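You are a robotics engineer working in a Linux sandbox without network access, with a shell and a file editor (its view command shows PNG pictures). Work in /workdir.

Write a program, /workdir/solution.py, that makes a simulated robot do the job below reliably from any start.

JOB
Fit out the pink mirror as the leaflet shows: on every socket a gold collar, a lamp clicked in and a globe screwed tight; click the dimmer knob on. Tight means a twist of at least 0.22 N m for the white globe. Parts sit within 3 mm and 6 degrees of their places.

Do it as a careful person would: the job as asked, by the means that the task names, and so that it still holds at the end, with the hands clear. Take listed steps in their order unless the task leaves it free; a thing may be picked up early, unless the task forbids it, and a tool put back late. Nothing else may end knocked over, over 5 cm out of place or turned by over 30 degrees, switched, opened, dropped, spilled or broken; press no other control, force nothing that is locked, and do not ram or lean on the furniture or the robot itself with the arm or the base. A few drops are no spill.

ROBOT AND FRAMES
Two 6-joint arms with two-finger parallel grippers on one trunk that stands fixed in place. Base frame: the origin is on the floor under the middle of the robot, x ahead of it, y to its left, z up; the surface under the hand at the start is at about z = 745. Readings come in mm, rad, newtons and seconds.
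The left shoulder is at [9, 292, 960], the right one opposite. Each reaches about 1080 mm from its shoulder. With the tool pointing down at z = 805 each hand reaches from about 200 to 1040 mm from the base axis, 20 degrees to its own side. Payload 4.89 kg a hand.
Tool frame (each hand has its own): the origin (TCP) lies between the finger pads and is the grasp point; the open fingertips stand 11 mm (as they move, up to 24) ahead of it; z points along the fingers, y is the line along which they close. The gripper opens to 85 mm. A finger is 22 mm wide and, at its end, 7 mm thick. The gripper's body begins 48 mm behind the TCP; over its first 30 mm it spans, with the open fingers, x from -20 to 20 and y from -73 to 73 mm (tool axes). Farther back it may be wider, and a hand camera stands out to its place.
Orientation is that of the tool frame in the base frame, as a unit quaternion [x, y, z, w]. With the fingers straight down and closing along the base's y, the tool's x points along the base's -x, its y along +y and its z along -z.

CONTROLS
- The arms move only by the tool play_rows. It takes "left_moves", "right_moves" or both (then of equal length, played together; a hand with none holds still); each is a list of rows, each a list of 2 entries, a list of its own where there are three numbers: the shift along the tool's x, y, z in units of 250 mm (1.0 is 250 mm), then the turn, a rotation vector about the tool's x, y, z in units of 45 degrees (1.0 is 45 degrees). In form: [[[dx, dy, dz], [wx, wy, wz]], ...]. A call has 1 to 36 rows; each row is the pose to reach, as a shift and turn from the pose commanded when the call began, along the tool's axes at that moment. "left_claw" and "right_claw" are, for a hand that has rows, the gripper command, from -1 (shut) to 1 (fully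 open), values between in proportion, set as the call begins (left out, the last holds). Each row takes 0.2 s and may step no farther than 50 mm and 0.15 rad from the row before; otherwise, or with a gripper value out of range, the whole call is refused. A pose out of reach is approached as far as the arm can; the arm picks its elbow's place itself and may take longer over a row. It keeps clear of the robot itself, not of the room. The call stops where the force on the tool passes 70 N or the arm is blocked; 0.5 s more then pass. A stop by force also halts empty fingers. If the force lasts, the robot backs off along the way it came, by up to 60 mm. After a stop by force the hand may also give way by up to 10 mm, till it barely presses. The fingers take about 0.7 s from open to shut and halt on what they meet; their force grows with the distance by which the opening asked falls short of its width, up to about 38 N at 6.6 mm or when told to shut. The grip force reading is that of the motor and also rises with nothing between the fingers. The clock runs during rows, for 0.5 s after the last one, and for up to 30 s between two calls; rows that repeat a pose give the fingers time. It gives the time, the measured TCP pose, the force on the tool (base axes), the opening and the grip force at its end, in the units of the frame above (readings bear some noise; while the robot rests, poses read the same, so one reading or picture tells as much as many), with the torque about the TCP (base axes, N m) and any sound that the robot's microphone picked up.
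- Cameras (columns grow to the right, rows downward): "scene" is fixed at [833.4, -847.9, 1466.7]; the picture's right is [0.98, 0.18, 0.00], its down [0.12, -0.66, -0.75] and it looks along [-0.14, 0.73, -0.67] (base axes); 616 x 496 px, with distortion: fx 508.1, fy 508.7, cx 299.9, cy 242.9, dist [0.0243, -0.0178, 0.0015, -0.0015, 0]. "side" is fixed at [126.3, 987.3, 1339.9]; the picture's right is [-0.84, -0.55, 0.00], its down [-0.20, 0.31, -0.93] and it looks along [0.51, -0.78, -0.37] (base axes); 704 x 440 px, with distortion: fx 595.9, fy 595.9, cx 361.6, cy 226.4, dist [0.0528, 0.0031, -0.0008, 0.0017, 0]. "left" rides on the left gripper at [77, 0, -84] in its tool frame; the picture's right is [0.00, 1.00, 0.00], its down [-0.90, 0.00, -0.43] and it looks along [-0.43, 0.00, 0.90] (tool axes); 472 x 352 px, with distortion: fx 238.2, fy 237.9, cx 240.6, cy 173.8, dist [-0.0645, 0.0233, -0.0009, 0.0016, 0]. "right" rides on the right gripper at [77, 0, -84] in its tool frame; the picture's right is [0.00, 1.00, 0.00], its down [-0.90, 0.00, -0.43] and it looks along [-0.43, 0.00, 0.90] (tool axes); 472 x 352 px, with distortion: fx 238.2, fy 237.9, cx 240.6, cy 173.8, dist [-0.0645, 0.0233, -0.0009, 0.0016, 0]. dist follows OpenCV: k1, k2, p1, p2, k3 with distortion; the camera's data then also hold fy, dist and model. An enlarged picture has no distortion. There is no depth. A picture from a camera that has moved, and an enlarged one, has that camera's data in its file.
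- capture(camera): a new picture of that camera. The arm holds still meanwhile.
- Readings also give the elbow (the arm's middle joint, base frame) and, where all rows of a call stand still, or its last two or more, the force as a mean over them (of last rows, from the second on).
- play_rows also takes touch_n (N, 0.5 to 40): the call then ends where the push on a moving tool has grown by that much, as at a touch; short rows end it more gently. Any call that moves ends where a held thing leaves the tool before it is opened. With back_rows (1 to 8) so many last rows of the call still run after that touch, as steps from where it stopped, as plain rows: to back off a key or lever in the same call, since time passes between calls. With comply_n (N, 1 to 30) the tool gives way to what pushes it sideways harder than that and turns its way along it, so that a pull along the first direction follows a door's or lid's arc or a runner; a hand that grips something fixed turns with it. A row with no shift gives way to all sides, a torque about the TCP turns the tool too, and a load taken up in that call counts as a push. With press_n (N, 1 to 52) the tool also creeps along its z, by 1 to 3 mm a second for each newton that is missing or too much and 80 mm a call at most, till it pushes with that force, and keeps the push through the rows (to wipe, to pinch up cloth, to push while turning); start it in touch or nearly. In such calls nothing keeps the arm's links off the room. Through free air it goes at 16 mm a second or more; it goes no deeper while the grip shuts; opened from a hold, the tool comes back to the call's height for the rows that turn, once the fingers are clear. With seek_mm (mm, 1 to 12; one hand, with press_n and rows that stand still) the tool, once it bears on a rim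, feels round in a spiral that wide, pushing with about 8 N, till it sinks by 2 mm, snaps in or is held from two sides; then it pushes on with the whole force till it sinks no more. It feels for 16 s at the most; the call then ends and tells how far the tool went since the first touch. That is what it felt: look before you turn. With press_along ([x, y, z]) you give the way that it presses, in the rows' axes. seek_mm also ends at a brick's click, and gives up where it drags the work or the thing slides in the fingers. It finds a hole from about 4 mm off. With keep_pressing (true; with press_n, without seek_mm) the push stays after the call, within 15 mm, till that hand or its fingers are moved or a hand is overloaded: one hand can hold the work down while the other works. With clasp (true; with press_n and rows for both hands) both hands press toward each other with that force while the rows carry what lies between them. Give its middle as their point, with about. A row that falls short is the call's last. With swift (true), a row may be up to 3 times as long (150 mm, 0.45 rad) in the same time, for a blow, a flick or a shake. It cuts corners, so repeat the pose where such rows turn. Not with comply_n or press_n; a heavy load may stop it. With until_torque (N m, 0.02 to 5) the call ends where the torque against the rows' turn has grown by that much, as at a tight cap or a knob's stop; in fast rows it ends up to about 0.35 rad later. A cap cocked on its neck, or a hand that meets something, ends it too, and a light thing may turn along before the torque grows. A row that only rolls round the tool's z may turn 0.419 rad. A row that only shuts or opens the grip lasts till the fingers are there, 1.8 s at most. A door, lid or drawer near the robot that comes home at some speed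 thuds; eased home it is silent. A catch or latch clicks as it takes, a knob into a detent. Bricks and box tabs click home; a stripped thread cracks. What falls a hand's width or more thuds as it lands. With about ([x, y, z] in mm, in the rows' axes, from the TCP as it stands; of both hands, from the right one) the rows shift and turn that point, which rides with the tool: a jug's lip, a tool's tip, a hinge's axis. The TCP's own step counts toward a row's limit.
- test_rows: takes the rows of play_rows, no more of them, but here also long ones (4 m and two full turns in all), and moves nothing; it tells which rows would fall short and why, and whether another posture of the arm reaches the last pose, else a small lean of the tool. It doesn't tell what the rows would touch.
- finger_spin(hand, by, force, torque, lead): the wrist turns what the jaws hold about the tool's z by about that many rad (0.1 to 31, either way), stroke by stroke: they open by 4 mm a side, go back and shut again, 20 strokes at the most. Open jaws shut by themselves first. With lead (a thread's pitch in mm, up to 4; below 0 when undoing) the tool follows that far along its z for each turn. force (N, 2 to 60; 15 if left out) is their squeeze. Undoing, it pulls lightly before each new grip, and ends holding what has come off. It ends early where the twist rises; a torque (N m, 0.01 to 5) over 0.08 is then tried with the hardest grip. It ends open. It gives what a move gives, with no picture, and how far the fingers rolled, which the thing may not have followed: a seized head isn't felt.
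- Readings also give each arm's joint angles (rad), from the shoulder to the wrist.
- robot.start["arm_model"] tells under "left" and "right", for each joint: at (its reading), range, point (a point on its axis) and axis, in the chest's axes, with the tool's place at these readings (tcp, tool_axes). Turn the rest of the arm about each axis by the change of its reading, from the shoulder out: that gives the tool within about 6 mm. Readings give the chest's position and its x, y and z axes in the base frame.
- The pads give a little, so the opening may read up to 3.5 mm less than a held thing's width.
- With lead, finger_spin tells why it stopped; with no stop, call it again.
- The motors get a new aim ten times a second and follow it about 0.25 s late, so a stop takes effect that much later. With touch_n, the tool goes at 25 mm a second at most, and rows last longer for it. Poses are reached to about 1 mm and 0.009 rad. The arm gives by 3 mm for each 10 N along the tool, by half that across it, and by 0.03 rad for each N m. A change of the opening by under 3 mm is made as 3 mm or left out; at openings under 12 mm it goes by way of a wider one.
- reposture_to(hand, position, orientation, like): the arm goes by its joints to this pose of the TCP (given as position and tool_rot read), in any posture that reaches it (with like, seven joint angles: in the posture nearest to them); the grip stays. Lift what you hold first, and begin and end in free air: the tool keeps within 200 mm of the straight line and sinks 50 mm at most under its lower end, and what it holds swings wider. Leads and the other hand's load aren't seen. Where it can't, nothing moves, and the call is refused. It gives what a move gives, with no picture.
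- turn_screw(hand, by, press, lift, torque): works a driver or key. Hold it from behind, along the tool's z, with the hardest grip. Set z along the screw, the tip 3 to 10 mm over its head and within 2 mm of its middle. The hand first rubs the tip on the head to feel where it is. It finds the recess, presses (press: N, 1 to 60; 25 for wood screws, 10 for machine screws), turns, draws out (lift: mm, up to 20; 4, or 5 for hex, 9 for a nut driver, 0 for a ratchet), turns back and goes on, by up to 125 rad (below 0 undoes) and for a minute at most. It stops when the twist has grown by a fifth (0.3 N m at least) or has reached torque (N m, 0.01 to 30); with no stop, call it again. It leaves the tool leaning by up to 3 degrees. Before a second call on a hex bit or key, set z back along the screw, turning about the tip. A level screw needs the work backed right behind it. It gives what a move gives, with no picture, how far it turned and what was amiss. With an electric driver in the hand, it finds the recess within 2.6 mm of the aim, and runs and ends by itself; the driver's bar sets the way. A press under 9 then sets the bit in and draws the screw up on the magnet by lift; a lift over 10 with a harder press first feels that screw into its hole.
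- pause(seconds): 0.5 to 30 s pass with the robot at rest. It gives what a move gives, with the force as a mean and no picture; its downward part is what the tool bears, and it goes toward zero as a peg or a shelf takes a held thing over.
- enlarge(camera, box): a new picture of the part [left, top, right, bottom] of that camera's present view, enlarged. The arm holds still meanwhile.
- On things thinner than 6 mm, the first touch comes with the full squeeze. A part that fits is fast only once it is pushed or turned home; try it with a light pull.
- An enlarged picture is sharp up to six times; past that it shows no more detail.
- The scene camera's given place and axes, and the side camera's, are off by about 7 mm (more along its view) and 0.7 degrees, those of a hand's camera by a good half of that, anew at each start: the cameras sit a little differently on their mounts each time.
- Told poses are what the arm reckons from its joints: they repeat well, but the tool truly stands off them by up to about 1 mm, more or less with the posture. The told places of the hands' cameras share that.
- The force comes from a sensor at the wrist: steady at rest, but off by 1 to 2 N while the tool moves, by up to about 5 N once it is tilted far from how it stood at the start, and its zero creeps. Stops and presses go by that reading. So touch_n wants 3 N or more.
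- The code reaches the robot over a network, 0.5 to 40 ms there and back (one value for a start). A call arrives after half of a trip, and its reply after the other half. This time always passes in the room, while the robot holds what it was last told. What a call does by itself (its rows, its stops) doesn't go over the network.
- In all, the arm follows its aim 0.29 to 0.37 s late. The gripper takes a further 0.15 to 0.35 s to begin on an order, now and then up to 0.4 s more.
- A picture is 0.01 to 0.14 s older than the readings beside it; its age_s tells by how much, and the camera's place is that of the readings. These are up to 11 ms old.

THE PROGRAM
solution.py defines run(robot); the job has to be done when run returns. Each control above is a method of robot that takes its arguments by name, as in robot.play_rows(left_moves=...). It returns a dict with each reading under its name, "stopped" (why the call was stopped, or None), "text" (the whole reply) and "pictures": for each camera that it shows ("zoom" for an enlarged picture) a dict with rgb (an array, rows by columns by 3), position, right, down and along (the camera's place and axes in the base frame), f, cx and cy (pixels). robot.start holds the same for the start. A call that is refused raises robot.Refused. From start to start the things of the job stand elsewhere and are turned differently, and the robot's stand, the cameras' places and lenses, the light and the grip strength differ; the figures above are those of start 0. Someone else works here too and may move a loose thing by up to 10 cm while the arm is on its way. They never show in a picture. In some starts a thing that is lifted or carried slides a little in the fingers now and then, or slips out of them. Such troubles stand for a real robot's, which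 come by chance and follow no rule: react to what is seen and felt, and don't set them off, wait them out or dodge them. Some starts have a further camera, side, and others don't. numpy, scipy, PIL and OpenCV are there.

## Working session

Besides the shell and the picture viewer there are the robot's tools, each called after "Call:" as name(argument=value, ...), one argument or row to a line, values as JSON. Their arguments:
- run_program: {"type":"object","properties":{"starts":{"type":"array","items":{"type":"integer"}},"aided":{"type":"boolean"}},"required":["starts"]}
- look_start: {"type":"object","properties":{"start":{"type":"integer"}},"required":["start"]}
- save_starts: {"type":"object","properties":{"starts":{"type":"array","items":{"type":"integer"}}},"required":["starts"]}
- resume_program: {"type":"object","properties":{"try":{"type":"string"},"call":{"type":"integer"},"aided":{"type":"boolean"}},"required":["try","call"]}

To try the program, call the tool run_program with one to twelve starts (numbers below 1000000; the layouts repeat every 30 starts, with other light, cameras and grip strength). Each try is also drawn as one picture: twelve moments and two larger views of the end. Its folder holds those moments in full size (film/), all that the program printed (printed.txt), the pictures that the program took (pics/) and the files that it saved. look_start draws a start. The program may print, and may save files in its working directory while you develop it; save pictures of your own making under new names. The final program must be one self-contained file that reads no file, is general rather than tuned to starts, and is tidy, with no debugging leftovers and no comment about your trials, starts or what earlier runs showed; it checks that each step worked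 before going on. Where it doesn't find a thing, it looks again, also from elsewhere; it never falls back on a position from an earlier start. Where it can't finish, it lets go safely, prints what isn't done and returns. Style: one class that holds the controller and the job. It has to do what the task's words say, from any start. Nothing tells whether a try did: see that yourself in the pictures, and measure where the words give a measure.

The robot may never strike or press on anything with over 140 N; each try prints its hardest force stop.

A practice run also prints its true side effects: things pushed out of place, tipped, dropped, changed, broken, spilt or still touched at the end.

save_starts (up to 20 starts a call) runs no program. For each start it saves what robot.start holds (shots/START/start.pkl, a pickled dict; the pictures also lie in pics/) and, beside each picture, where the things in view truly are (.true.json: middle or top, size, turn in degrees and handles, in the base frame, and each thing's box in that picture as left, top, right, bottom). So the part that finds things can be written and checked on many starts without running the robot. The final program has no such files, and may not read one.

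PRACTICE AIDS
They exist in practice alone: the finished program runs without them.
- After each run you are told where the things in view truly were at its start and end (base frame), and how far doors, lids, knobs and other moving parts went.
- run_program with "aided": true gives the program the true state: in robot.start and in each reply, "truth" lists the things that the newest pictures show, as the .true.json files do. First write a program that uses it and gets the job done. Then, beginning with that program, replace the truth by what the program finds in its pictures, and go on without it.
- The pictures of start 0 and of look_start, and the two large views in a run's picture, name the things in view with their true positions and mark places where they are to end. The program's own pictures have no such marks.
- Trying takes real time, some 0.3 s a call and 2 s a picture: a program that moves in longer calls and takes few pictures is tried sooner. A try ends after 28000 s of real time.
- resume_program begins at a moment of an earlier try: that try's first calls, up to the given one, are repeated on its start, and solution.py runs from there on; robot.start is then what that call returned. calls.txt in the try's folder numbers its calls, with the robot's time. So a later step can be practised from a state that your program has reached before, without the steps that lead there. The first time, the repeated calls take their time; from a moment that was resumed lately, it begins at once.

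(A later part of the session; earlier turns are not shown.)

```bash
cd /workdir && cat src/a_head.py
```

```text
"""Fit out the pink vanity mirror: six collars, six lamps, six globes, then the knob.

Things are found by fitting their known outlines to pictures from the hand cameras. A part that
stands is picked from above and fitted by the same hand. One that lies is picked by one hand and
passed to the other, which then holds it along its axis. One that is out of reach, or lies
awkwardly, is first set down on a free spot.

Lengths are in mm and angles in rad. A pose is a record of a place p and a matrix of axes R.
"""
from functools import lru_cache
from types import SimpleNamespace as Record

import cv2
import numpy as np
from scipy import ndimage
from scipy.optimize import least_squares
from scipy.spatial.transform import Rotation

HANDS = ("left", "right")
OTHER = {"left": "right", "right": "left"}
SIDE = {"left": 1.0, "right": -1.0}
UP = np.array([0.0, 0.0, 1.0])
BACK = np.array([-1.0, 0.0, 0.0])

# Heights over the top of the mat.
TABLE, FACE, SOCKET_TOP, TRAVEL = -9.0, 30.0, 50.0, 156.0
# In the mirror's axes: the tops of the six sockets and of the dimmer's shaft.
POSTS = np.array([(x, y, SOCKET_TOP) for x in (78, 0, -78) for y in (115, -115)] + [(-85, 0, 42)])
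# The posts that each kind of part goes on, in the leaflet's order.
PLACES = {"collar": range(6), "lamp": range(6), "globe": range(6), "knob": [6]}
# The height of each part's origin when it is just clear of its place, and when it is home.
CLEAR = {"collar": 54.0, "lamp": 61.0, "globe": 82.0, "knob": 46.0}
HOME = {"collar": 30.0, "lamp": 50.0, "globe": 39.3, "knob": 31.0}
PITCH = 2.0  # of the globes' thread, which is three turns long
TIGHT = 0.35  # N m, safely over the 0.22 that is asked for
WRIST = 2.85  # how far the wrist is rolled to either side
CLASH = 24.0  # a grip that costs more than this would touch something
ELBOW_ROOM = 415.0  # a hand takes nothing that lies nearer than this to the other arm's foot


# ---------------------------------------------------------------- geometry

def unit(v):
    v = np.asarray(v, float)
    return v / np.maximum(np.linalg.norm(v, axis=-1, keepdims=True), 1e-9)


def rot(vector):
    return Rotation.from_rotvec(vector).as_matrix()


def rotvec(matrix):
    return Rotation.from_matrix(matrix).as_rotvec()


def spin(by):
    return rot(UP * by)


def angle(a, b):
    return np.arccos(np.clip(unit(a) @ unit(b), -1, 1))


def swing(a, b):
    """The shortest rotation vector that takes direction a to direction b."""
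    return unit(np.cross(a, b)) * angle(a, b)


def frame(z, x):
    """Axes with this z, and with x as near to the given one as can be."""
    z = unit(z)
    y = unit(np.cross(z, x))
    return np.column_stack([np.cross(y, z), y, z])


def heading(yaw):
    return np.stack([np.cos(yaw), np.sin(yaw), 0 * yaw], -1)


def bearing(v):
    return np.arctan2(v[1], v[0])


def wrapped(turn, period):
    """The smallest turn that differs from this one by whole periods."""
    return (turn + period / 2) % period - period / 2


def apart(a, b):
    """Distance as seen from above."""
    return np.linalg.norm(np.asarray(a)[..., :2] - np.asarray(b)[..., :2], axis=-1)


def at_height(point, height):
    return np.r_[point[:2], height]


def turns(count):
    return np.arange(count) * 2 * np.pi / count


def circle(radius, height, count):
    return heading(turns(count)) * radius + UP * height


def lattice(xs, ys, z=0.0):
    x, y = np.meshgrid(xs, ys, indexing="ij")
    return np.stack([x, y, np.full(x.shape, z)], -1).astype(float)


def square(half, count):
    return lattice(*[np.linspace(-half, half, count)] * 2)


def placed(pose, local):
    """A point given in the axes of a pose, in the axes that the pose is given in."""
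    return pose.p + local @ pose.R.T


def compose(outer, inner):
    return Record(p=placed(outer, inner.p), R=outer.R @ inner.R)


def relative(outer, pose):
    return Record(p=(pose.p - outer.p) @ outer.R, R=outer.R.T @ pose.R)


def shifted(pose, by):
    return Record(p=pose.p + by, R=pose.R)


def altered(record, **changes):
    return Record(**{**vars(record), **changes})


def within(points, plate, margin=0.0):
    """Whether the points lie over a rectangular plate (p, R, half sizes)."""
    local = (points - plate.p) @ plate.R
    return (np.abs(local[..., :2]) < plate.half + margin).all(-1)


# ---------------------------------------------------------------- shapes

def rectangle(x0, x1, y0, y1, z):
    corners = [(x0, y0, z), (x1, y0, z), (x1, y1, z), (x0, y1, z)]
    return list(zip(corners, corners[1:] + corners[:1]))


def model(gap, rings=(), drums=(), ball=None, block=None, lines=(), bore=0.0, core=0.0, tint=None,
          **facts):
    """A rigid shape round its z axis, with sample points this gap apart on its edges.

    rings are (height, radius), drums (bottom, top, radius), ball (height, radius), block
    (bottom, top, half length, half width) and lines pairs of end points.
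    """
    lines = list(lines)
    if block:
        low, high, a, b = block
        bottom, top = rectangle(-a, a, -b, b, low), rectangle(-a, a, -b, b, high)
        lines += bottom + top + [(u[0], v[0]) for u, v in zip(bottom, top)]
    points, tangents = [np.zeros((0, 3))], [np.zeros((0, 3))]
    for height, radius in rings:
        ring = circle(radius, height, int(2 * np.pi * radius / gap))
        points.append(ring)
        tangents.append(unit(np.cross(UP, ring)))
    for start, end in np.array(lines, float):
        count = int(2 * np.linalg.norm(end - start) / gap) + 1
        points.append(start + np.outer((np.arange(count) + 0.5) / count, end - start))
        tangents.append(np.tile(unit(end - start), (count, 1)))
    walls = [(height, radius, side) for low, high, radius in drums
             for height in np.arange(low + gap / 4, high, gap / 2) for side in (1, -1)]
    return Record(points=np.vstack(points), tangents=np.vstack(tangents), drums=drums, ball=ball,
                  walls=np.reshape(walls, (-1, 3)), block=block, bore=bore, core=core, tint=tint,
                  **facts)


def inside(shape, points, slack):
    """Whether the points lie deeper than the slack inside a shape."""
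    x, y, height = np.moveaxis(points, -1, 0)
    radius = np.hypot(x, y)
    hit = np.zeros(height.shape, bool)
    for low, high, outer in shape.drums:
        hit |= ((height > low + slack) & (height < high - slack) & (radius < outer - slack)
                & (radius >= shape.bore))
    if shape.ball:
        hit |= np.hypot(radius, height - shape.ball[0]) < shape.ball[1] - slack
    if shape.block:
        low, high, a, b = shape.block
        hit |= ((height > low + slack) & (height < high - slack) & (np.abs(x) < a - slack)
                & (np.abs(y) < b - slack))
    return hit


def outline(shape, eyes):
    """Edge points, their tangents and which of them show, for each eye in the shape's axes."""
    height, radius, side = shape.walls.T
    across = np.maximum(np.hypot(eyes[:, :1], eyes[:, 1:2]), radius)
    grazing = heading(np.arctan2(eyes[:, 1:2], eyes[:, :1]) + side * np.arccos(radius / across))
    points = [np.tile(shape.points, (len(eyes), 1, 1)),
              grazing * radius[:, None] + UP * height[:, None]]
    tangents = [np.tile(shape.tangents, (len(eyes), 1, 1)), 0 * grazing + UP]
    steps, slack = np.array([0, 1, 2.5, 5, 8, 12, 18, 26]), 0.15
    if shape.ball:
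        centre, radius = UP * shape.ball[0], shape.ball[1]
        sight = eyes[:, None] - centre
        sine = radius / np.linalg.norm(sight, axis=-1, keepdims=True)
        sight = unit(sight)
        u = unit(np.cross(sight, [0.8, 0.55, 0.25]))
        spokes = np.cos(turns(48))[:, None] * u + np.sin(turns(48))[:, None] * np.cross(sight, u)
        points.append(centre + radius * (spokes * np.sqrt(1 - sine ** 2) + sight * sine))
        tangents.append(np.cross(sight, spokes))
        slack = slack - 0.08 * steps  # an edge that barely shows behind the ball is no use
    points = np.concatenate(points, 1)
    sight_lines = points[:, :, None] + unit(eyes[:, None] - points)[:, :, None] * steps[:, None]
    return points, np.concatenate(tangents, 1), ~inside(shape, sight_lines, slack).any(-1)


def skin(shape):
    """Points all over a shape's surface."""
    drums, parts = list(shape.drums), []
    if shape.ball:
        centre, radius = shape.ball
        drums += [(centre + radius * np.cos(a), centre + radius * np.cos(a), radius * np.sin(a))
                  for a in np.arange(0.05, np.pi, 1.2 / radius)]
    for low, high, radius in drums:
        parts += [circle(radius, z, int(6 * radius) + 1) for z in np.arange(low, high + 0.5)]
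        parts += [circle(r, z, int(6 * r) + 1) for z in (low, high) if high > low
                  for r in np.arange(shape.bore, radius)]
    if shape.block:
        _, high, a, b = shape.block
        parts.append(lattice(np.arange(-a, a + 0.5), np.arange(-b, b + 0.5), high).reshape(-1, 3))
    return np.vstack(parts)


# A part's origin is the middle of the face that it sits on. core is the height of the point by
# which it is spotted, spots are points that show its tint, and poses are the ways that it rests
# as (tilt of its axis in degrees, number of headings to try, height of the core). The odd poses
# can only be told from two views. The holders are the blocks in which the lamps come.
LAMP_BODY = dict(rings=[(0, 7.5), (10, 7.5), (25.2, 6.8), (27, 5)],
                 drums=[(0, 10, 7.5), (10, 25.2, 6.8)], core=18.0, spots=circle(4, 23, 6))
SHAPES = {
    "collar": model(3.0, rings=[(9, 20.5), (9, 12.7), (0, 20.5)], drums=[(0, 9, 20.5)], bore=11.5,
                    core=6.0, tint="gold", spots=circle(16.5, 9, 10),
                    poses=[(0, 1, 6)], odd_poses=[(20, 8, 7)]),
    "lamp": model(2.0, **LAMP_BODY, tint="yellow", poses=[(93, 16, 7), (0, 1, 30)],
                  odd_poses=[(120, 12, 7), (65, 12, 12)]),
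    "globe": model(3.0, rings=[(0, 15.3), (0, 11.5)], drums=[(0, 15, 15.3)], ball=(30.5, 22.5),
                   core=30.5, tint="white", spots=circle(10, 30.5, 6),
                   poses=[(82, 18, 22), (0, 1, 30.5)]),
    "knob": model(2.5, rings=[(0, 12.5), (15.8, 12.5), (16.8, 11.5)], drums=[(0, 15.8, 12.5)],
                  core=8.0, tint="black", spots=circle(7, 8, 6),
                  poses=[(0, 1, 8), (28, 12, 9)], odd_poses=[(90, 12, 12.5)]),
    "holder": model(4.0, block=(0, 12, 9, 11), core=10.0, tint="brown",
                    spots=lattice([-7, 7], [-9, 0, 9], 12).reshape(-1, 3), poses=[(0, 4, 10)]),
}
# Close to the fingers, shadows and highlights spoil a part's tint.
UNTINTED = {kind: altered(shape, tint=None) for kind, shape in SHAPES.items()}
BALL = model(3.0, ball=(30.5, 22.5), core=30.5)
BLADED_LAMP = model(2.0, **LAMP_BODY, block=(-8, 0, 5, 1.4))
SOCKET = model(1.5, rings=[(0, 9.8), (-1, 10.7)], drums=[(-8, -1, 10.7)], tint="white",
               lines=2 * rectangle(-1.92, 1.92, -5.4, 5.4, 0), spots=circle(7.5, 0, 8))
LAMP_ON_SOCKET = model(2.0, rings=LAMP_BODY["rings"] + [(0, 9.8), (-1, 10.7)],
                       drums=LAMP_BODY["drums"] + [(-8, -1, 10.7)], core=10.0, tint="yellow",
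                       spots=LAMP_BODY["spots"])
SHAFT = model(0.8, rings=[(0, 2), (-1, 3)], drums=[(-11, -1, 3)])
GLASS = model(12.0, lines=rectangle(-58, 100, -82, 82, FACE + 2))

SKINS = {kind: skin(shape) for kind, shape in SHAPES.items()}
SKINS["lamp"] = np.vstack([SKINS["lamp"]] + [circle(4, -depth, 20) for depth in range(9)])
STUMP = skin(model(2.0, drums=[(-1, 0, 11)]))
STANDING = {"collar": 0.1, "lamp": 0.4, "knob": 0.15}  # seen tilts that mean upright
RADIUS = {"collar": 20.5, "lamp": 7.5, "globe": 22.5, "knob": 12.5, "holder": 10.0}


def core_of(pose, shape):
    return placed(pose, UP * shape.core)


def overlap(a, b):
    """Whether two finds lie so near each other that they must be the same thing."""
    if {a.kind, b.kind} == {"lamp", "holder"}:
        return False
    return any(apart(one.core, point) < RADIUS[other.kind] + 2 for one, other in ((a, b), (b, a))
               for point in (other.core, (other.core + other.p) / 2, other.p))


# ---------------------------------------------------------------- grips

def nearer_hand(point):
    return "left" if point[1] > 0 else "right"


def fingertip(width):
    """How far the fingertips stand ahead of the TCP at this opening."""
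    return np.interp(width, [15, 30, 45, 60, 85], [24.3, 23.6, 22.1, 19.0, 10.9])


def finger_corners(width, side):
    profile = ((-0.7, 0.5), (8, 0.5), (15, -6), (-0.7, -50), (15, -50))
    return np.array([(x, side * (width / 2 + y), fingertip(width) + z)
                     for x in (-11.5, 11.5) for y, z in profile])


@lru_cache(maxsize=None)
def hand_outline(width, opening):
    """Points on the side of the hand that leads, as it shuts from an opening to a width."""
    tip, pad = fingertip(width), np.linspace(-11, 11, 7)
    parts = [lattice(pad, np.linspace(width / 2 + 1, opening / 2 + 7.5, 6), tip),
             lattice(pad, opening / 2 + np.array([4, 10.5, 14]), fingertip(opening) - 5),
             lattice([-11, 11], opening / 2 + np.array([0, 7, 14]), tip - 20),
             lattice([-14, 0, 14], opening / 2 + np.array([18, 25, 33]), tip - 40),
             lattice([-20, 0, 20], [0, 20, 40, 60, 73], -48),
             lattice([-58, 60, 80, 105], [0, 24], -60),
             lattice([-60, 0, 60], [0, 60], -150)]
    half = np.vstack([points.reshape(-1, 3) for points in parts])
    return np.vstack([half, half * [1, -1, 1]])


def ways_to_grip(kind, axis):
    """Every grip worth weighing for a part whose axis points this way.

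    A grip's use is "fit" if the part can go onto the mirror as held, "pass" if the other hand can
    take it over along its axis, and "shift" if it only serves to move the part elsewhere. Its
    offset leads from the part's origin to the TCP.
    """
    grips = []

    def add(use, R, point, width, depths, cost):
        """Add grips whose fingertips go these depths past a point of the part."""
        lean = np.degrees(angle(R[:, 2], -UP))
        for shallower, depth in enumerate(depths):
            for play, tightness in ((13, 0), (6, 2)):
                grips.append(Record(use=use, R=R, width=width, opening=width + play,
                                    offset=point + R[:, 2] * (depth - fingertip(width)),
                                    cost=cost + 0.06 * lean + 2 * shallower ** 2 + tightness))

    leans = [rot([0, lean, 0]) for lean in np.radians([0, 12, -12, 24, -24, 36, -36])]
    if axis[2] > 0.75:
        width, depths = {"collar": (41, (-1.3, -3, -4.5)), "knob": (25, (-3, -6, -9)),
                         "lamp": (13.5, (-13,)), "globe": (44, (-17.8,))}[kind]
        height = max(0, -depths[0] - 3)
        for direction in heading(turns(24)):
            add("fit", frame(-axis, direction), 0 * axis, width, depths, 0)
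            for lean in leans[:5]:
                R = frame(-UP, direction) @ lean
                if abs(R[:, 1] @ axis) < 0.15 and kind != "lamp":
                    add("shift", R, axis * height, width, np.add(depths, height), 1)
        return grips
    width, depths, heights, skews = {
        "collar": (41, (8, 4), (4.5,), (0,)), "knob": (25, (10, 6), (-5, 8), (0,)),
        "lamp": (15, (6.2, 4.7, 3.4), (0, 6, 12, 20, 27, -5), (0, 10, -10)),
        "globe": (44, (14, 9, 5), (30.5,), (0, 12, -12, 24, -24, 35, -35))}[kind]
    for skew in skews:
        for way in (-1, 1):
            for lean in leans:
                R = spin(np.radians(skew)) @ frame(-UP, way * axis) @ lean
                spread = np.degrees(angle(R[:, 2], -axis))
                passes = kind != "collar" and way < 0 and 80 < spread < 122 and abs(skew) < 30
                for height in heights:
                    add("pass" if passes and height == heights[0] else "shift", R, axis * height,
                        width, depths, 0.06 * abs(skew) + 0.08 * abs(spread - 94))
    if kind == "lamp" and abs(axis[2]) < 0.3:
        for way in (-1, 1):
            R = frame(-UP, way * np.cross(UP, axis))
            for aside in (0, 6, -6):
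                add("shift", R, axis * 9.5 + R[:, 0] * aside, 35, depths[:2], 3 + abs(aside) / 6)
    return grips


# ---------------------------------------------------------------- pictures

def place_camera(picture, mount):
    """The camera of a picture, corrected for how it sits on its mount (shift and turn)."""
    u, _, vt = np.linalg.svd(np.column_stack([picture[k] for k in ("right", "down", "along")]))
    return Record(eye=np.asarray(picture["position"]) + u @ vt @ mount[:3],
                  axes=u @ vt @ rot(mount[3:]), focus=picture["f"],
                  centre=np.array([picture["cx"], picture["cy"]]), picture=picture)


def table_colour(picture):
    """The colour of the plain, light surfaces that fill most of a wide picture."""
    rgb = picture["rgb"].reshape(-1, 3) + 1.0
    light = rgb[rgb.sum(1) > np.median(rgb.sum(1))]
    return np.median(light / light[:, 1:2], 0) * np.median(light[:, 1])


def develop(view, white):
    """Add to a view the masks of its tints and its edge field (doubled-angle gradient)."""
    blur = np.interp(view.focus, [400, 1400], [0.9, 1.3])
    rgb = cv2.GaussianBlur((view.picture["rgb"] / white).astype(np.float32), (0, 0), blur)
    total = rgb.sum(-1) + 0.1
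    red, yellow = (rgb[..., 0] - rgb[..., 1]) / total, (rgb[..., 1] - rgb[..., 2]) / total
    masks = dict(gold=(yellow > 0.12) | ((yellow > 0.04) & (total > 3.8)),
                 yellow=yellow > 0.19,
                 brown=(yellow > 0.04) & (yellow < 0.15) & (red > 0.03) & (total < 3.8),
                 pink=(red > 0.05) & (yellow < 0.03),
                 blue=red + yellow < -0.08,
                 white=(np.abs(red) < 0.04) & (np.abs(yellow) < 0.045) & (total > 1.2),
                 black=(red + yellow > -0.1) & (yellow < 0.05) & (red < 0.04) & (total < 1.7))
    view.tints = {name: mask.astype(np.float32) for name, mask in masks.items()}
    gx, gy = (cv2.Sobel(np.sqrt(rgb), cv2.CV_32F, *order) for order in ((1, 0), (0, 1)))
    noise = 8 * np.median((gx * gx + gy * gy).sum(-1)) + 0.003
    view.edges = np.dstack([(gx * gx - gy * gy).sum(-1), (2 * gx * gy).sum(-1)]) / noise
    view.clear = np.pad(np.ones(np.subtract(total.shape, 6), np.uint8), 3)
    return view


def project(view, points):
    local = (points - view.eye) @ view.axes
    return local[..., :2] / np.maximum(local[..., 2:], 1.0) * view.focus + view.centre


def sample(image, pixels, kind=cv2.INTER_LINEAR):
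    grid = pixels.reshape(len(pixels), -1, 2).astype(np.float32)
    return cv2.remap(image, grid, None, kind).reshape(pixels.shape[:-1] + image.shape[2:])


def shows(view, points):
    """Whether the points lie in the picture and are not masked out."""
    return sample(view.clear, project(view, points), cv2.INTER_NEAREST) > 0


def mask_out(view, corners):
    """Rule out the part of a view that the body with these corners covers."""
    if ((corners - view.eye) @ view.axes[:, 2] > 20).all():
        cv2.fillConvexPoly(view.clear, cv2.convexHull(project(view, corners).astype(np.int32)), 0)


def mosaic(views, points, tint):
    """The share of the views in which each point has this tint."""
    shown = [shows(view, points) for view in views]
    tinted = [sample(view.tints[tint], project(view, points)) for view in views]
    return (np.multiply(tinted, shown).sum(0) / np.maximum(sum(shown), 1)).astype(np.float32)


def edge_evidence(view, pixels, along, kind=cv2.INTER_LINEAR):
    """0 to 1: how clearly an edge runs through the pixels in the direction along."""
    field = sample(view.edges, pixels, kind)
    x, y = np.moveaxis(unit(along), -1, 0)
    energy = 2 * (field[..., 0] * (y * y - x * x) - field[..., 1] * 2 * x * y)
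    energy = np.maximum(energy - np.hypot(field[..., 0], field[..., 1]), 0)
    return energy / (energy + 1)


def roundness(view, centres, radius):
    """How much of the outline of a ball at each centre the picture shows."""
    sight = unit(centres - view.eye)[:, :, None]
    u = unit(np.cross(sight, [1, 0, 0]))
    spokes = np.cos(turns(20))[:, None] * u + np.sin(turns(20))[:, None] * np.cross(sight, u)
    rim = centres[:, :, None] + spokes * radius
    along = project(view, rim + np.cross(sight, spokes)) - project(view, rim)
    return np.max([edge_evidence(view, project(view, rim + spokes * slack), along)
                   for slack in (-1.2, 0, 1.2)], 0).mean(-1)


def spot(kind, view, ground, step):
    """Points of a lattice over the ground at which a thing of this kind seems to lie."""
    shape = SHAPES[kind]
    points = ground + UP * shape.poses[0][2]
    tint = mosaic([view], points, shape.tint)
    radius = apart(square(12 * step, 25), UP)
    inner, outer, needed = {"collar": (12, 20, 0.55), "lamp": (0, 5.5, 0.45), "globe": (0, 16, 0.8),
                            "knob": (0, 10, 0.8), "holder": (0, 9, 0.55)}[kind]
    patch = (radius >= inner) & (radius <= outer)
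    response = cv2.filter2D(tint, -1, patch / patch.sum(), borderType=cv2.BORDER_CONSTANT)
    likely = response > needed
    if kind == "globe":
        response = roundness(view, points, shape.ball[1])
        likely &= response > 0.3
    response = ndimage.gaussian_filter(response, 0.6 if kind == "globe" else 1.5)
    peaks = likely & (response == ndimage.maximum_filter(response, int(1.6 * outer / step) | 1))
    return points[peaks][np.argsort(-response[peaks])]


def scatter(pose, shifts, rotations=((0, 0, 0),), pivot=0.0):
    """Guesses round a pose: every shift with every turn about the point at this height."""
    pivots = np.repeat(placed(pose, UP * pivot) + np.reshape(shifts, (-1, 3)), len(rotations), 0)
    axes = np.tile(rot(rotations) @ pose.R, (np.size(shifts) // 3, 1, 1))
    return pivots - axes[:, :, 2] * pivot, axes


def guesses(shape, poses, locate):
    """Guesses for these ways to rest; locate gives the core's place from its height."""
    places, axes = [], []
    for tilt, count, height in poses:
        for yaw in turns(count) / (2 if shape.block else 1):
            axes.append(spin(yaw) @ rot([0, np.radians(tilt), 0]))
            places.append(locate(height) - axes[-1][:, 2] * shape.core)
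    return np.array(places), np.array(axes)


def edges_near(shape, view, p, R, steps):
    """For each pose and outline point: the edges that lie these steps across the outline, how
    the point moves across it as the pose shifts and turns, and whether the view shows it."""
    local, tangent, visible = outline(shape, np.einsum("bij,bi->bj", R, view.eye - p))
    arm, tangent = local @ R.transpose(0, 2, 1), tangent @ R.transpose(0, 2, 1)
    points = arm + p[:, None]
    normal = unit(np.cross(tangent, points - view.eye))
    pixels = project(view, points)[:, :, None]
    along = project(view, points + tangent)[:, :, None] - pixels
    across = project(view, points + normal)[:, :, None] - pixels
    evidence = edge_evidence(view, pixels + across * steps[:, None], along, cv2.INTER_CUBIC)
    middle = evidence[..., 1:-1]
    crest = (middle >= evidence[..., :-2]) & (middle > evidence[..., 2:])
    seen = visible & shows(view, points)
    jacobian = np.concatenate([normal, np.cross(arm, normal)], -1)
    return middle * crest * seen[..., None], jacobian, seen


FLAT = (0.02, 0.02, 1e4, 1e7, 1e7, 2)  # a hold that keeps a thing level and at its height


def fit(shape, views, p, R, reaches, hold=(0.02, 0.02, 0.02, 2, 2, 2)):
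    """Pull guessed poses onto the pictures' edges and return the best, with its quality (0 to 1).

    reaches are the search widths of the rounds, each of which keeps the best third of the
    guesses; hold is how stiffly each guess keeps its place along and about x, y and z.
    """
    moved = np.zeros((len(p), 6))
    for reach in reaches:
        pixel = min(np.linalg.norm(p[0] - view.eye) / view.focus for view in views)
        reach = max(reach, 2 * pixel)
        steps = np.linspace(-reach, reach, 2 * int(np.clip(reach / pixel, 7, 20)) + 1)
        per_view = [edges_near(shape, view, p, R, steps) for view in views]
        peaks, jacobian, seen = (np.concatenate(each, 1) for each in zip(*per_view))
        change = np.zeros((len(p), 6, 1))
        for width in (0.6, 0.45, 0.35, 0.3):
            pull = peaks * np.exp(-0.5 * ((steps[1:-1] - jacobian @ change) / (width * reach)) ** 2)
            target = (pull @ steps[1:-1] / (pull.sum(-1) + 1e-6))[..., None]
            weighted = (jacobian * pull.max(-1, keepdims=True)).transpose(0, 2, 1)
            change = np.linalg.solve(weighted @ jacobian + np.diag(hold),
                                     weighted @ target - (moved * hold)[..., None])
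        moved = moved + change[..., 0]
        p, R = p + change[:, :3, 0], rot(change[:, 3:, 0]) @ R
        quality = pull.max(-1).sum(1) / np.maximum(seen.sum(1), 20)
        if shape.tint:
            spots = p[:, None] + shape.spots @ R.transpose(0, 2, 1)
            quality *= np.minimum(1, 0.2 + mosaic(views, spots, shape.tint).mean(1))
        best = np.argsort(-(quality - 0.25) * seen.sum(1))[:len(p) // 3 + 1]
        p, R, moved, quality = p[best], R[best], moved[best], quality[best]
    return Record(p=p[0], R=R[0], quality=quality[0])


def closure(shape, views, pose):
    """How well the weaker sides of a fitted outline show, from 0 to 1."""
    sums, counts = np.zeros(8), np.zeros(8)
    for view in views:
        eye = (view.eye - pose.p) @ pose.R
        local, tangent, visible = (each[0] for each in outline(shape, eye[None]))
        points = placed(pose, local)
        pixels, keep = project(view, points), visible & shows(view, points)
        along = project(view, points + tangent @ pose.R.T) - pixels
        across = unit(along[:, ::-1] * [1, -1])
        evidence = np.max([edge_evidence(view, pixels + across * slack, along)
                           for slack in (-1, 0, 1)], 0)
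        spokes = pixels - project(view, core_of(pose, shape))
        sectors = np.floor(bearing(spokes.T) * 4 / np.pi).astype(int) % 8
        sums += np.bincount(sectors[keep], evidence[keep], 8)
        counts += np.bincount(sectors[keep], minlength=8)
    return np.sort(sums / np.maximum(counts, 1))[1:5].mean()
```

```bash
cd /workdir && cat src/b_job.py
```

```text
class MirrorFitter:
    """Drives both arms through the job. A step that goes wrong raises RuntimeError."""

    def __init__(self, robot):
        self.robot = robot
        self.now = dict(robot.start)  # the newest readings
        self.arms = {hand: self.read_arm(hand) for hand in HANDS}
        self.aim = {hand: self.pose(hand) for hand in HANDS}  # the commanded poses
        self.held = {hand: None for hand in HANDS}  # each held part's pose in its tool's axes
        self.level = 745.0 - TABLE  # the top of the mat, until it has been felt
        self.mat = self.mirror = None
        self.things = []  # what lies loose on the table
        self.fitted = {kind: set() for kind in PLACES}
        self.slack_globes = set()
        self.searches = self.mishaps = self.pulls = 0

    # ------------------------------------------------------------ arms

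    def read_arm(self, hand):
        """The arm's joints in the base frame, and its camera's place and lens."""
        told, picture = self.now["arm_model"][hand], self.now["pictures"][hand]
        chest = Record(p=np.array(self.now["chest position"]), R=np.array(self.now["chest axes"]).T)
        tool = Record(p=np.array(told["tcp"]), R=np.array(told["tool_axes"]).T)
        camera = place_camera(picture, np.zeros(6))
        return Record(rest=np.array(told["at"]), limits=np.array(told["range"]),
                      pivots=placed(chest, np.array(told["point"])),
                      axes=np.array(told["axis"]) @ chest.R.T, tool=compose(chest, tool),
                      sense=np.sign(np.dot(told["axis"][6], told["tool_axes"][2])),
                      camera=relative(self.pose(hand), Record(p=camera.eye, R=camera.axes)),
                      lens=camera, mount=np.zeros(6), white=table_colour(picture))

    def call(self, control, **arguments):
        reply = getattr(self.robot, control)(**arguments)
        self.now.update(reply)
        return reply

    def pose(self, hand):
        return Record(p=np.array(self.now[hand + "_position"], float),
                      R=Rotation.from_quat(self.now[hand + "_tool_rot"]).as_matrix())

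    def width(self, hand):
        return self.now[hand + "_width"]

    def foot(self, hand):
        return self.arms[hand].pivots[0]

    def outward(self, hand, point):
        """The level direction from the arm's foot to a point."""
        return unit((point - self.foot(hand)) * [1, 1, 0])

    def joints(self, hand, p, R):
        """The joint angles for a pose of the TCP, or None if it lies out of reach."""
        arm, foot = self.arms[hand], self.foot(hand)
        change = np.zeros(7)
        change[0] = arm.axes[0, 2] * (bearing(p - foot) - bearing(arm.tool.p - foot))
        for _ in range(25):
            link, axes, pivots = Record(p=np.zeros(3), R=np.eye(3)), [], []
            for axis, pivot, turn in zip(arm.axes, arm.pivots, rot(arm.axes * change[:, None])):
                axes.append(link.R @ axis)
                pivots.append(placed(link, pivot))
                link = compose(link, Record(p=pivot - turn @ pivot, R=turn))
            tool, axes = compose(link, arm.tool), np.array(axes[:6])
            error = np.r_[(p - tool.p) / 300, R[:, 2] - tool.R[:, 2]]
            if np.linalg.norm(error) < 2e-3:
                q = arm.rest + change
                q[6] = wrapped(q[6] + rotvec(tool.R.T @ R)[2] * arm.sense, 2 * np.pi)
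                room = np.minimum(q - arm.limits[:, 0], arm.limits[:, 1] - q)
                return q if q[3] > 0.17 and room.min() >= 0 and room[6] > 0.06 else None
            jacobian = np.hstack([np.cross(axes, tool.p - pivots[:6]) / 300,
                                  np.cross(axes, tool.R[:, 2])])
            step = np.linalg.solve(jacobian @ jacobian.T + 1e-3 * np.eye(6), jacobian @ error)
            change[:6] += step / max(1, 2 * np.abs(step).max())
        return None

    def reaches(self, hand, p, R):
        return self.joints(hand, p, R) is not None

    def nearest(self, hand, p, R):
        """This pose, drawn toward the arm's foot as far as its reach and the leaflet demand."""
        for back in (0, 4, 8, 14, 20, 26, 33, 42, 60, 90, 130, 180):
            pose = Record(p=p - self.outward(hand, p) * back, R=R)
            blocked = self.mat and self.in_leaflet(placed(pose, hand_outline(0, 0)), 10).any()
            if not blocked and self.reaches(hand, pose.p, R):
                return pose
        return Record(p=p, R=R)

    def downward(self, hand, point, yaw=0.0):
        """Fingers down, with the camera toward the arm's foot or turned from there by yaw."""
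        return frame(-UP, -spin(yaw) @ self.outward(hand, point))

    def play(self, hand, poses, opening=None, **options):
        """Send the tool through these poses, one row each, and return the last reply."""
        if opening is not None:
            options[hand + "_claw"] = float(np.clip(opening / 42.5 - 1, -1, 1))
        while poses:
            rows, turned, last = [], 0.0, self.aim[hand]
            for pose in poses[:36]:
                turned += np.linalg.norm(rotvec(last.R.T @ pose.R))
                if turned > 3.05:  # a row can't tell more than half a turn
                    break
                row, last = relative(self.aim[hand], pose), pose
                rows.append([(row.p / 250).tolist(), (rotvec(row.R) * 4 / np.pi).tolist()])
            reply = self.call("play_rows", **{hand + "_moves": rows}, **options)
            poses, self.aim[hand] = poses[len(rows):], last
            if reply["stopped"]:
                self.aim[hand] = self.pose(hand)
                break
        return reply

    def move(self, hand, *goals, opening=None, rest=0, **options):
        """Go through free air in straight legs, rolling the way that the wrist allows."""
        off = relative(self.aim[hand], self.pose(hand))
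        if np.linalg.norm(off.p) > 3 or np.linalg.norm(rotvec(off.R)) > 0.02:
            self.aim[hand] = self.pose(hand)
        last, wrist, poses = self.aim[hand], self.now[hand + "_joint angles"][6], []
        sense = self.arms[hand].sense
        for goal in goals:
            shift, tilt = goal.p - last.p, swing(last.R[:, 2], goal.R[:, 2])
            roll = rotvec((rot(tilt) @ last.R).T @ goal.R)[2]
            q = self.joints(hand, goal.p, goal.R)
            if q is not None:
                roll += 2 * np.pi * round((sense * (q[6] - wrist) - roll) / (2 * np.pi))
                wrist = q[6]
            turn = np.hypot(roll, np.linalg.norm(tilt))
            count = int(max(np.linalg.norm(shift) / 48, turn / 0.145)) + 1
            poses += [Record(p=last.p + shift * u, R=rot(tilt * u) @ last.R @ spin(roll * u))
                      for u in np.arange(1, count + 1) / count]
            last = goal
        reply = self.play(hand, poses + poses[-1:] * rest, opening, **options)
        if reply["stopped"]:
            raise RuntimeError(f"the {hand} hand was stopped: {reply['stopped']}")
        if np.linalg.norm(self.pose(hand).p - last.p) > 15:
            raise RuntimeError(f"the {hand} hand fell short of its goal")

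    def settle(self, hand, *goals, **options):
        """Go to a pose, then take out the error that the arm is left with if that is large."""
        self.move(hand, *goals, rest=2, **options)
        error = relative(self.pose(hand), goals[-1])
        if np.linalg.norm(error.p) > 1 or np.linalg.norm(rotvec(error.R)) > 0.015:
            self.play(hand, [compose(self.aim[hand], error)] * 2)

    def slide(self, hand, shift, step=15.0, **options):
        """Shift the tool in a straight line, in rows of at most this step."""
        count = int(np.linalg.norm(shift) / step) + 1
        poses = [shifted(self.aim[hand], shift * k / count) for k in range(1, count + 1)]
        return self.play(hand, poses, **options)

    def feel(self, hand, goal, step=5.0):
        """Take the TCP gently toward a point, and tell whether it touched something on the way."""
        return bool(self.slide(hand, goal - self.pose(hand).p, step, touch_n=5)["stopped"])

    def set_grip(self, hand, opening):
        self.play(hand, [self.aim[hand]], opening)

    def route(self, hand, goal):
        """Way points to a pose: up, across clear of the leaflet, and down."""
        here, height = self.aim[hand], self.level + TRAVEL
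        ends = [shifted(end, UP * max(0, height - end.p[2])) for end in (here, goal)]
        camera_path = np.linspace(ends[0].p, ends[1].p, 12) + UP * 60
        if self.mat and self.in_leaflet(camera_path, 115).any():
            beyond = [max(0, relative(self.mat, end).p[0] - self.mat.half[0]) for end in ends]
            ends[1:1] = [shifted(end, -self.mat.R[:, 0] * by) for end, by in zip(ends, beyond)]
        points, last = [], here
        for end in [self.nearest(hand, end.p, end.R) for end in ends]:
            if np.linalg.norm(end.p - last.p) > 1 and np.linalg.norm(end.p - goal.p) > 1:
                points.append(end)
            last = end
        return points + [goal]

    def park(self, hand):
        aside = np.array([450.0, 740 * SIDE[hand], self.level + TRAVEL + 50])
        if apart(self.aim[hand].p, aside) > 20:
            self.move(hand, *self.route(hand, Record(p=aside, R=self.downward(hand, aside))))

    def travel(self, hand, goal, opening=None, rest=0):
        """Take one hand to a pose, with the other one out of its way."""
        self.park(OTHER[hand])
        self.move(hand, *self.route(hand, goal), opening=opening, rest=rest)

    # ------------------------------------------------------------ looking

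    def look(self, hand, point=None, half=None):
        """A view from the hand's camera of half mm to either side of a point, or of everything."""
        arm = self.arms[hand]
        size = np.array(arm.lens.picture["rgb"].shape[1::-1])
        box = np.r_[0, 0, size]
        if point is not None:
            camera = compose(self.pose(hand), arm.camera)
            local = (point - camera.p) @ camera.R
            scale = arm.lens.focus / local[2]
            span = size * np.clip(half * scale / size[0], 1 / 12, 1 / 2)
            middle = np.clip(local[:2] * scale + arm.lens.centre, span, size - span)
            box = np.r_[middle - span, middle + span]
        reply = self.robot.enlarge(camera=hand, box=[int(round(edge)) for edge in box])
        view = develop(place_camera(reply["pictures"]["zoom"], arm.mount), arm.white)
        other = self.pose(OTHER[hand])
        nearer = np.sign((view.eye - other.p) @ other.R[:, 1])
        for owner, side in ((hand, 1), (hand, -1), (OTHER[hand], nearer)):
            mask_out(view, placed(self.pose(owner), finger_corners(self.width(owner), side)))
        return view

    def look_down(self, hand, point, height, half, yaw=0.0, aside=0.0, back=0.0):
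        """Bring the camera to a height over a point and view it."""
        R = self.downward(hand, point, yaw)
        eye = point + R @ [0.21 * height + back, aside, -height]
        self.travel(hand, self.nearest(hand, eye - R @ self.arms[hand].camera.p, R),
                    None if self.held[hand] else 85, rest=2)
        return self.look(hand, point, half)

    def variation(self):
        """A turn that changes with each mishap, so that a second look differs from the first."""
        return (0.0, 0.5, -0.5)[self.mishaps % 3]

    # ------------------------------------------------------------ the mat and the mirror

    def floor(self, points, margin=0.0):
        """The height of the table, the mat or the mirror's face under the points."""
        return self.level + np.where(within(points, self.mirror, margin), FACE,
                                     np.where(within(points, self.mat, margin), 0, TABLE))

    def in_leaflet(self, points, margin=0.0):
        """Whether the points lie in or behind the leaflet that leans at the back of the mat."""
        local = (points - self.mat.p) @ self.mat.R
        depth = local[..., 0] - self.mat.half[0] - 8 + margin
        return (((depth > 0.5 * (local[..., 2] - TABLE)) & (np.abs(local[..., 1]) < 208 + margin))
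                | (depth > 190))

    def post(self, place):
        return Record(p=placed(self.mirror, POSTS[place]), R=self.mirror.R)

    def seat(self, kind, point):
        """The pose of a part that is home on the post at this point."""
        return Record(p=at_height(point, self.level + HOME[kind]), R=self.mirror.R)

    def fixtures(self):
        """Points on each of the posts and the parts that have been fitted to them."""
        posts = [self.post(place).p for place in range(len(POSTS))]
        return ([top + STUMP for top in posts[:6]] + [posts[6] + 0.3 * STUMP]
                + [placed(self.seat(kind, posts[place]), SKINS[kind])
                   for kind, places in self.fitted.items() for place in places])

    def find_mat(self, views):
        """Lay a rectangle round the large blue patches of the table."""
        step = 2.0
        ground = lattice(np.arange(250, 1150, step), np.arange(-750, 750, step), self.level)
        blue = ndimage.binary_opening(mosaic(views, ground, "blue") > 0.4, iterations=2)
        labels, count = ndimage.label(blue)
        sizes = np.bincount(labels[blue], minlength=count + 1)
        if sizes.sum() * step ** 2 < 40000:
            raise RuntimeError("the mat is not in view")
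        points = ground[sizes[labels] > 0.15 * sizes.max()][:, :2].astype(np.float32)
        centre, sides, degrees = cv2.minAreaRect(points)
        yaw = np.radians(degrees) + (np.pi / 2 if sides[0] > sides[1] else 0)
        self.mat = Record(p=np.r_[centre, self.level], R=spin(wrapped(yaw, np.pi)),
                          half=np.sort(sides) / 2 + step / 2)

    def find_mirror(self, views):
        """Match the pink frame over the whole mat, then fit the edge of the glass."""
        step, half = 4.0, np.array([112.5, 145.0])
        ground = self.mat.p + lattice(np.arange(-440, 360, step), np.arange(-480, 480, step))
        pink = mosaic(views, ground + UP * FACE, "pink") * ~self.in_leaflet(ground)
        patch, matches = square(50 * step, 101), []
        for yaw in turns(90):
            body = Record(p=np.zeros(3), R=spin(yaw), half=half)
            glass = Record(p=body.R[:, 0] * 21, R=body.R, half=np.array([81, 84]))
            band = within(patch, body) & ~within(patch, glass)
            template = (1.7 * band - 0.7 * within(patch, body, 25)).astype(np.float32)
            match = cv2.matchTemplate(pink, template, cv2.TM_CCORR)
            row, column = np.unravel_index(match.argmax(), match.shape)
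            matches.append(Record(p=ground[row + 50, column + 50], R=body.R,
                                  quality=match.max() / band.sum()))
        best = max(matches, key=lambda each: each.quality)
        if best.quality < 0.35:
            raise RuntimeError("the mirror is not in view")
        tried = scatter(best, square(7, 3), np.outer([-0.04, 0, 0.04], UP))
        seen = fit(GLASS, views, *tried, (8, 4, 2), FLAT)
        self.mirror = Record(p=seen.p, R=seen.R, half=half)

    def relocate_mirror(self, hand):
        self.find_mirror([self.look_down(hand, self.mirror.p + UP * FACE, 300, 300, aside=aside)
                          for aside in (-50, 50)])
        self.things = [thing for thing in self.things if not within(thing.core, self.mirror)]

    def get_bearings(self):
        """Find the mat and the mirror from high over the front of the table."""
        for x, lean in ((430, 0.26), (520, 0.1), (380, 0.4)):
            R, views = frame([np.sin(lean), 0, -np.cos(lean)], BACK), []
            for hand in HANDS:
                high = np.array([x, 230 * SIDE[hand], self.level + 330])
                self.move(hand, Record(p=high, R=R), opening=85)
            for hand in HANDS:
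                self.arms[hand].white = table_colour(self.look(hand).picture)
                views.append(self.look(hand))
            try:
                self.find_mat(views)
                self.find_mirror(views)
                return views
            except RuntimeError as trouble:
                print(f"Looking again: {trouble}")
        raise RuntimeError("the mirror was not found")

    def touch_level(self, hand, place):
        """Learn the mat's height, as this arm reckons it, by a touch on the top of a socket."""
        top = self.post(place).p
        self.travel(hand, Record(p=top + UP * (fingertip(0) + 18), R=self.downward(hand, top)), 0)
        touched = self.feel(hand, top + UP * (fingertip(0) - 14), 3)
        level = self.pose(hand).p[2] - fingertip(0) - SOCKET_TOP
        self.move(hand, shifted(self.aim[hand], UP * 30))
        if not touched or abs(level - self.level) > 8:
            raise RuntimeError("the socket was not felt where it was seen")
        self.level = self.mat.p[2] = self.mirror.p[2] = level

    def remounted(self, hand, view):
        """The view with its camera placed by the newest estimate of the mount."""
        return altered(view, **vars(place_camera(view.picture, self.arms[hand].mount)))

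    def adjust_camera(self, hand, views, doubt):
        """Find the camera's mount and the mirror's place that best explain views of sockets."""
        arm, sightings = self.arms[hand], []
        for place, view in views:
            view = self.remounted(hand, view)
            seen = fit(SOCKET, [view], *scatter(self.post(place), square(doubt, 7)),
                       (doubt / 3, doubt / 6, doubt / 12), FLAT)
            if seen.quality > 0.25:
                sightings.append((place, view.picture, project(view, seen.p)))
        if len(sightings) < 7:
            raise RuntimeError("too few sockets were seen")

        def mirror_for(x):
            return altered(self.mirror, p=self.mirror.p + np.r_[x[6:8], 0],
                           R=spin(x[8]) @ self.mirror.R)

        def misses(x):
            errors = []
            for place, picture, pixel in sightings:
                view, top = place_camera(picture, x[:6]), placed(mirror_for(x), POSTS[place])
                scale = np.linalg.norm(top - view.eye) / view.focus
                errors.append((project(view, top) - pixel) * scale)
            return np.r_[np.ravel(errors), x[:3] / 30, x[3:6] * 15]

        found = least_squares(misses, np.r_[arm.mount, 0, 0, 0], loss="soft_l1", f_scale=0.3,
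                              x_scale=[1, 1, 1, 0.005, 0.005, 0.005, 1, 1, 0.005])
        if np.median(np.abs(found.fun)) > 0.5:
            raise RuntimeError("the views of the sockets disagree")
        arm.mount, self.mirror = found.x[:6], mirror_for(found.x)

    def calibrate(self, hand):
        """Work out how the camera sits on its mount from views of the sockets at several turns."""
        arm, views = self.arms[hand], []
        places = sorted(range(6), key=lambda place: apart(self.post(place).p, self.foot(hand)))[:4]
        middle = np.mean([self.post(place).p for place in places[:2]], 0)
        for yaw, height in ((-1.7, 106), (0, 196), (0, 106), (1.7, 106)):
            R = self.downward(hand, middle, yaw + self.variation())
            self.travel(hand, self.nearest(hand, middle + R @ [-10, 0, -height], R), 85, rest=3)
            camera = compose(self.pose(hand), arm.camera)
            for place in places:
                local = relative(camera, self.post(place)).p
                if abs(local[0]) < 0.8 * local[2] and -0.6 < local[1] / local[2] < 0.3:
                    views.append((place, self.look(hand, self.post(place).p, 35)))
        self.adjust_camera(hand, views, 12)
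        self.touch_level(hand, places[0])
        self.adjust_camera(hand, views, 4)

    def prepare(self):
        """Find the mirror, calibrate both cameras on it and list the loose things."""
        views = self.get_bearings()
        for hand in HANDS:
            self.calibrate(hand)
        self.find_mat([self.remounted(hand, view) for hand, view in zip(HANDS, views)])
        for hand, centre in self.patches():
            self.scan(hand, centre)

    # ------------------------------------------------------------ loose things

    def globe_poses(self, core):
        """The ways in which a globe with its ball here can have its neck's rim on the ground."""
        if core[2] > self.floor(core, 12) + 28.5:
            return [(0, 1, 0)]
        rim = np.array([SHAPES["globe"].core, 15.3])
        floors = self.floor(core + circle(30, 0, 12))
        heights = core[2] - np.unique(np.linspace(floors.min(), floors.max(), 3))
        tilts = bearing(rim) + np.arccos(np.clip(heights / np.linalg.norm(rim), -1, 1))
        return [(np.degrees(tilt), 60, 0) for tilt in tilts]

    def recognise(self, kind, views, eye, point):
        """The pose that best suits a thing of this kind, seen from an eye in line with a point."""
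        shape, floor, reaches = SHAPES[kind], self.floor(point), (5, 3, 1.5, 0.8)

        def on_sight_line(height):
            return eye + (point - eye) * (floor + height - eye[2]) / (point - eye)[2]

        def resting(hold):
            return fit(shape, views, *guesses(shape, shape.poses, on_sight_line), reaches, hold)

        if kind == "holder":
            thing = resting(FLAT)
        elif len(views) == 1:
            thing = resting((0.02, 0.02, 1, 2e4, 2e4, 2))
        elif kind == "globe":
            tried = guesses(BALL, [(0, 1, height) for height in (13, 22, 31)], on_sight_line)
            core = core_of(fit(BALL, views, *tried, reaches), BALL)
            thing = fit(shape, views, *guesses(shape, self.globe_poses(core), lambda height: core),
                        reaches[1:], (0.02, 0.02, 0.02, 3e3, 3e3, 2))
        else:
            poses = shape.poses + shape.odd_poses
            first = fit(shape, views, *guesses(shape, poses, on_sight_line), reaches)
            core = core_of(first, shape)
            thing = fit(shape, views, *guesses(shape, poses, lambda height: core), reaches[1:])
            if first.quality > thing.quality + 0.03:
                thing = first
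            if kind == "lamp":
                level = resting((0.02, 0.02, 300, 2e4, 2e4, 2))
                thing = level if level.quality > max(0.3, thing.quality - 0.13) else thing
            if angle(thing.R[:, 2], UP) < STANDING[kind]:
                thing = altered(thing, p=core_of(thing, shape) - UP * shape.core, R=np.eye(3))
        return altered(thing, kind=kind, core=core_of(thing, shape), failures=0)

    def lies_loose(self, thing, views):
        """Whether a find is well in view and rests where a loose thing can."""
        rim = thing.core + circle(RADIUS[thing.kind], 0, 6)
        gap = placed(thing, SKINS[thing.kind][::7])[:, 2].min() - self.floor(thing.core, 20)
        return (any(shows(view, rim).sum() >= 5 for view in views) and -50 < gap < 28
                and thing.core[2] > self.level + TABLE - 3 and not self.in_leaflet(thing.core, 5))

    def find_things(self, kind, views, ground, step):
        """The loose things of a kind that the views show over a lattice of the ground."""
        tried, found = [], []
        for view in views:
            for point in spot(kind, view, ground, step):
                if (self.in_leaflet(point, 5)
                        or any(apart(point, old) < 0.7 * RADIUS[kind] for old in tried)):
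                    continue
                tried.append(point)
                thing = self.recognise(kind, views, view.eye, point)
                if (thing.quality > 0.3 and closure(SHAPES[kind], views, thing) > 0.55
                        and self.lies_loose(thing, views)):
                    found.append(thing)
        return found

    def take_stock(self, views, centre, half):
        """Bring the list of loose things up to date from some views, and return what they show."""
        step, seen = 2.0, []
        ground = centre * [1, 1, 0] + lattice(*[np.arange(-half, half, step)] * 2)
        ground[..., 2] = ndimage.gaussian_filter(self.floor(ground), 4)
        for body in self.fixtures():
            for view in views:
                mask_out(view, body[::5])
        found = [thing for kind in SHAPES for thing in self.find_things(kind, views, ground, step)]
        for thing in sorted(found, key=lambda thing: -thing.quality):
            if not any(overlap(thing, other) for other in seen):
                seen.append(thing)
        unseen = []
        for old in self.things:
            same = [thing for thing in seen if overlap(thing, old)]
            for thing in same:
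                thing.failures = max(thing.failures, old.failures)
            if not same and (old.kind == "holder" or apart(old.core, centre) > 30):
                unseen.append(old)
        self.things = seen + unseen
        return seen

    def patches(self, shift=0.0):
        """The hands and the middles of the patches in which the table is looked over."""
        back = self.mat.half[0] + shift
        return [(hand, placed(self.mat, np.array([back + x, SIDE[hand] * (y + 1.5 * shift), 0])))
                for hand in HANDS[::-1]
                for y, xs in ((160, (-390, -190, 0)), (460, (0, -190, -390))) for x in xs]

    def scan(self, hand, centre, yaw=0.0):
        self.take_stock([self.look_down(hand, centre, 330, 200, yaw)], centre, 260)

    def loose(self, kind):
        return [thing for thing in self.things if thing.kind == kind]

    def vacant(self, kind):
        """The places that still lack this kind of part."""
        return [place for place in PLACES[kind] if place not in self.fitted[kind]]

    def search(self, kind, near):
        """Look the table over, outward from a point, until enough parts of a kind are known.

        Each search looks from other places than the one before.
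        """
        self.searches += 1
        shift, yaw = ((0, 0.0), (-95, 0.7), (45, -0.7))[self.searches % 3]
        patches = sorted(self.patches(shift), key=lambda patch: apart(patch[1], near))
        for hand, centre in [(nearer_hand(near), at_height(near, self.level))] + patches:
            self.scan(hand, centre, yaw)
            if sum(thing.failures < 3 for thing in self.loose(kind)) >= len(self.vacant(kind)):
                return

    def close_up(self, hand, thing):
        """What lies round a thing, as measured in near views. A slender lamp takes a third view."""
        point = at_height(thing.core, self.floor(thing.core))
        offsets = [(-45, 0), (45, 0)] + [(0, 70)] * (thing.kind == "lamp")
        views = [self.look_down(hand, point, 245, 105, self.variation(), aside, back)
                 for aside, back in offsets]
        return self.take_stock(views, point, 120)
```

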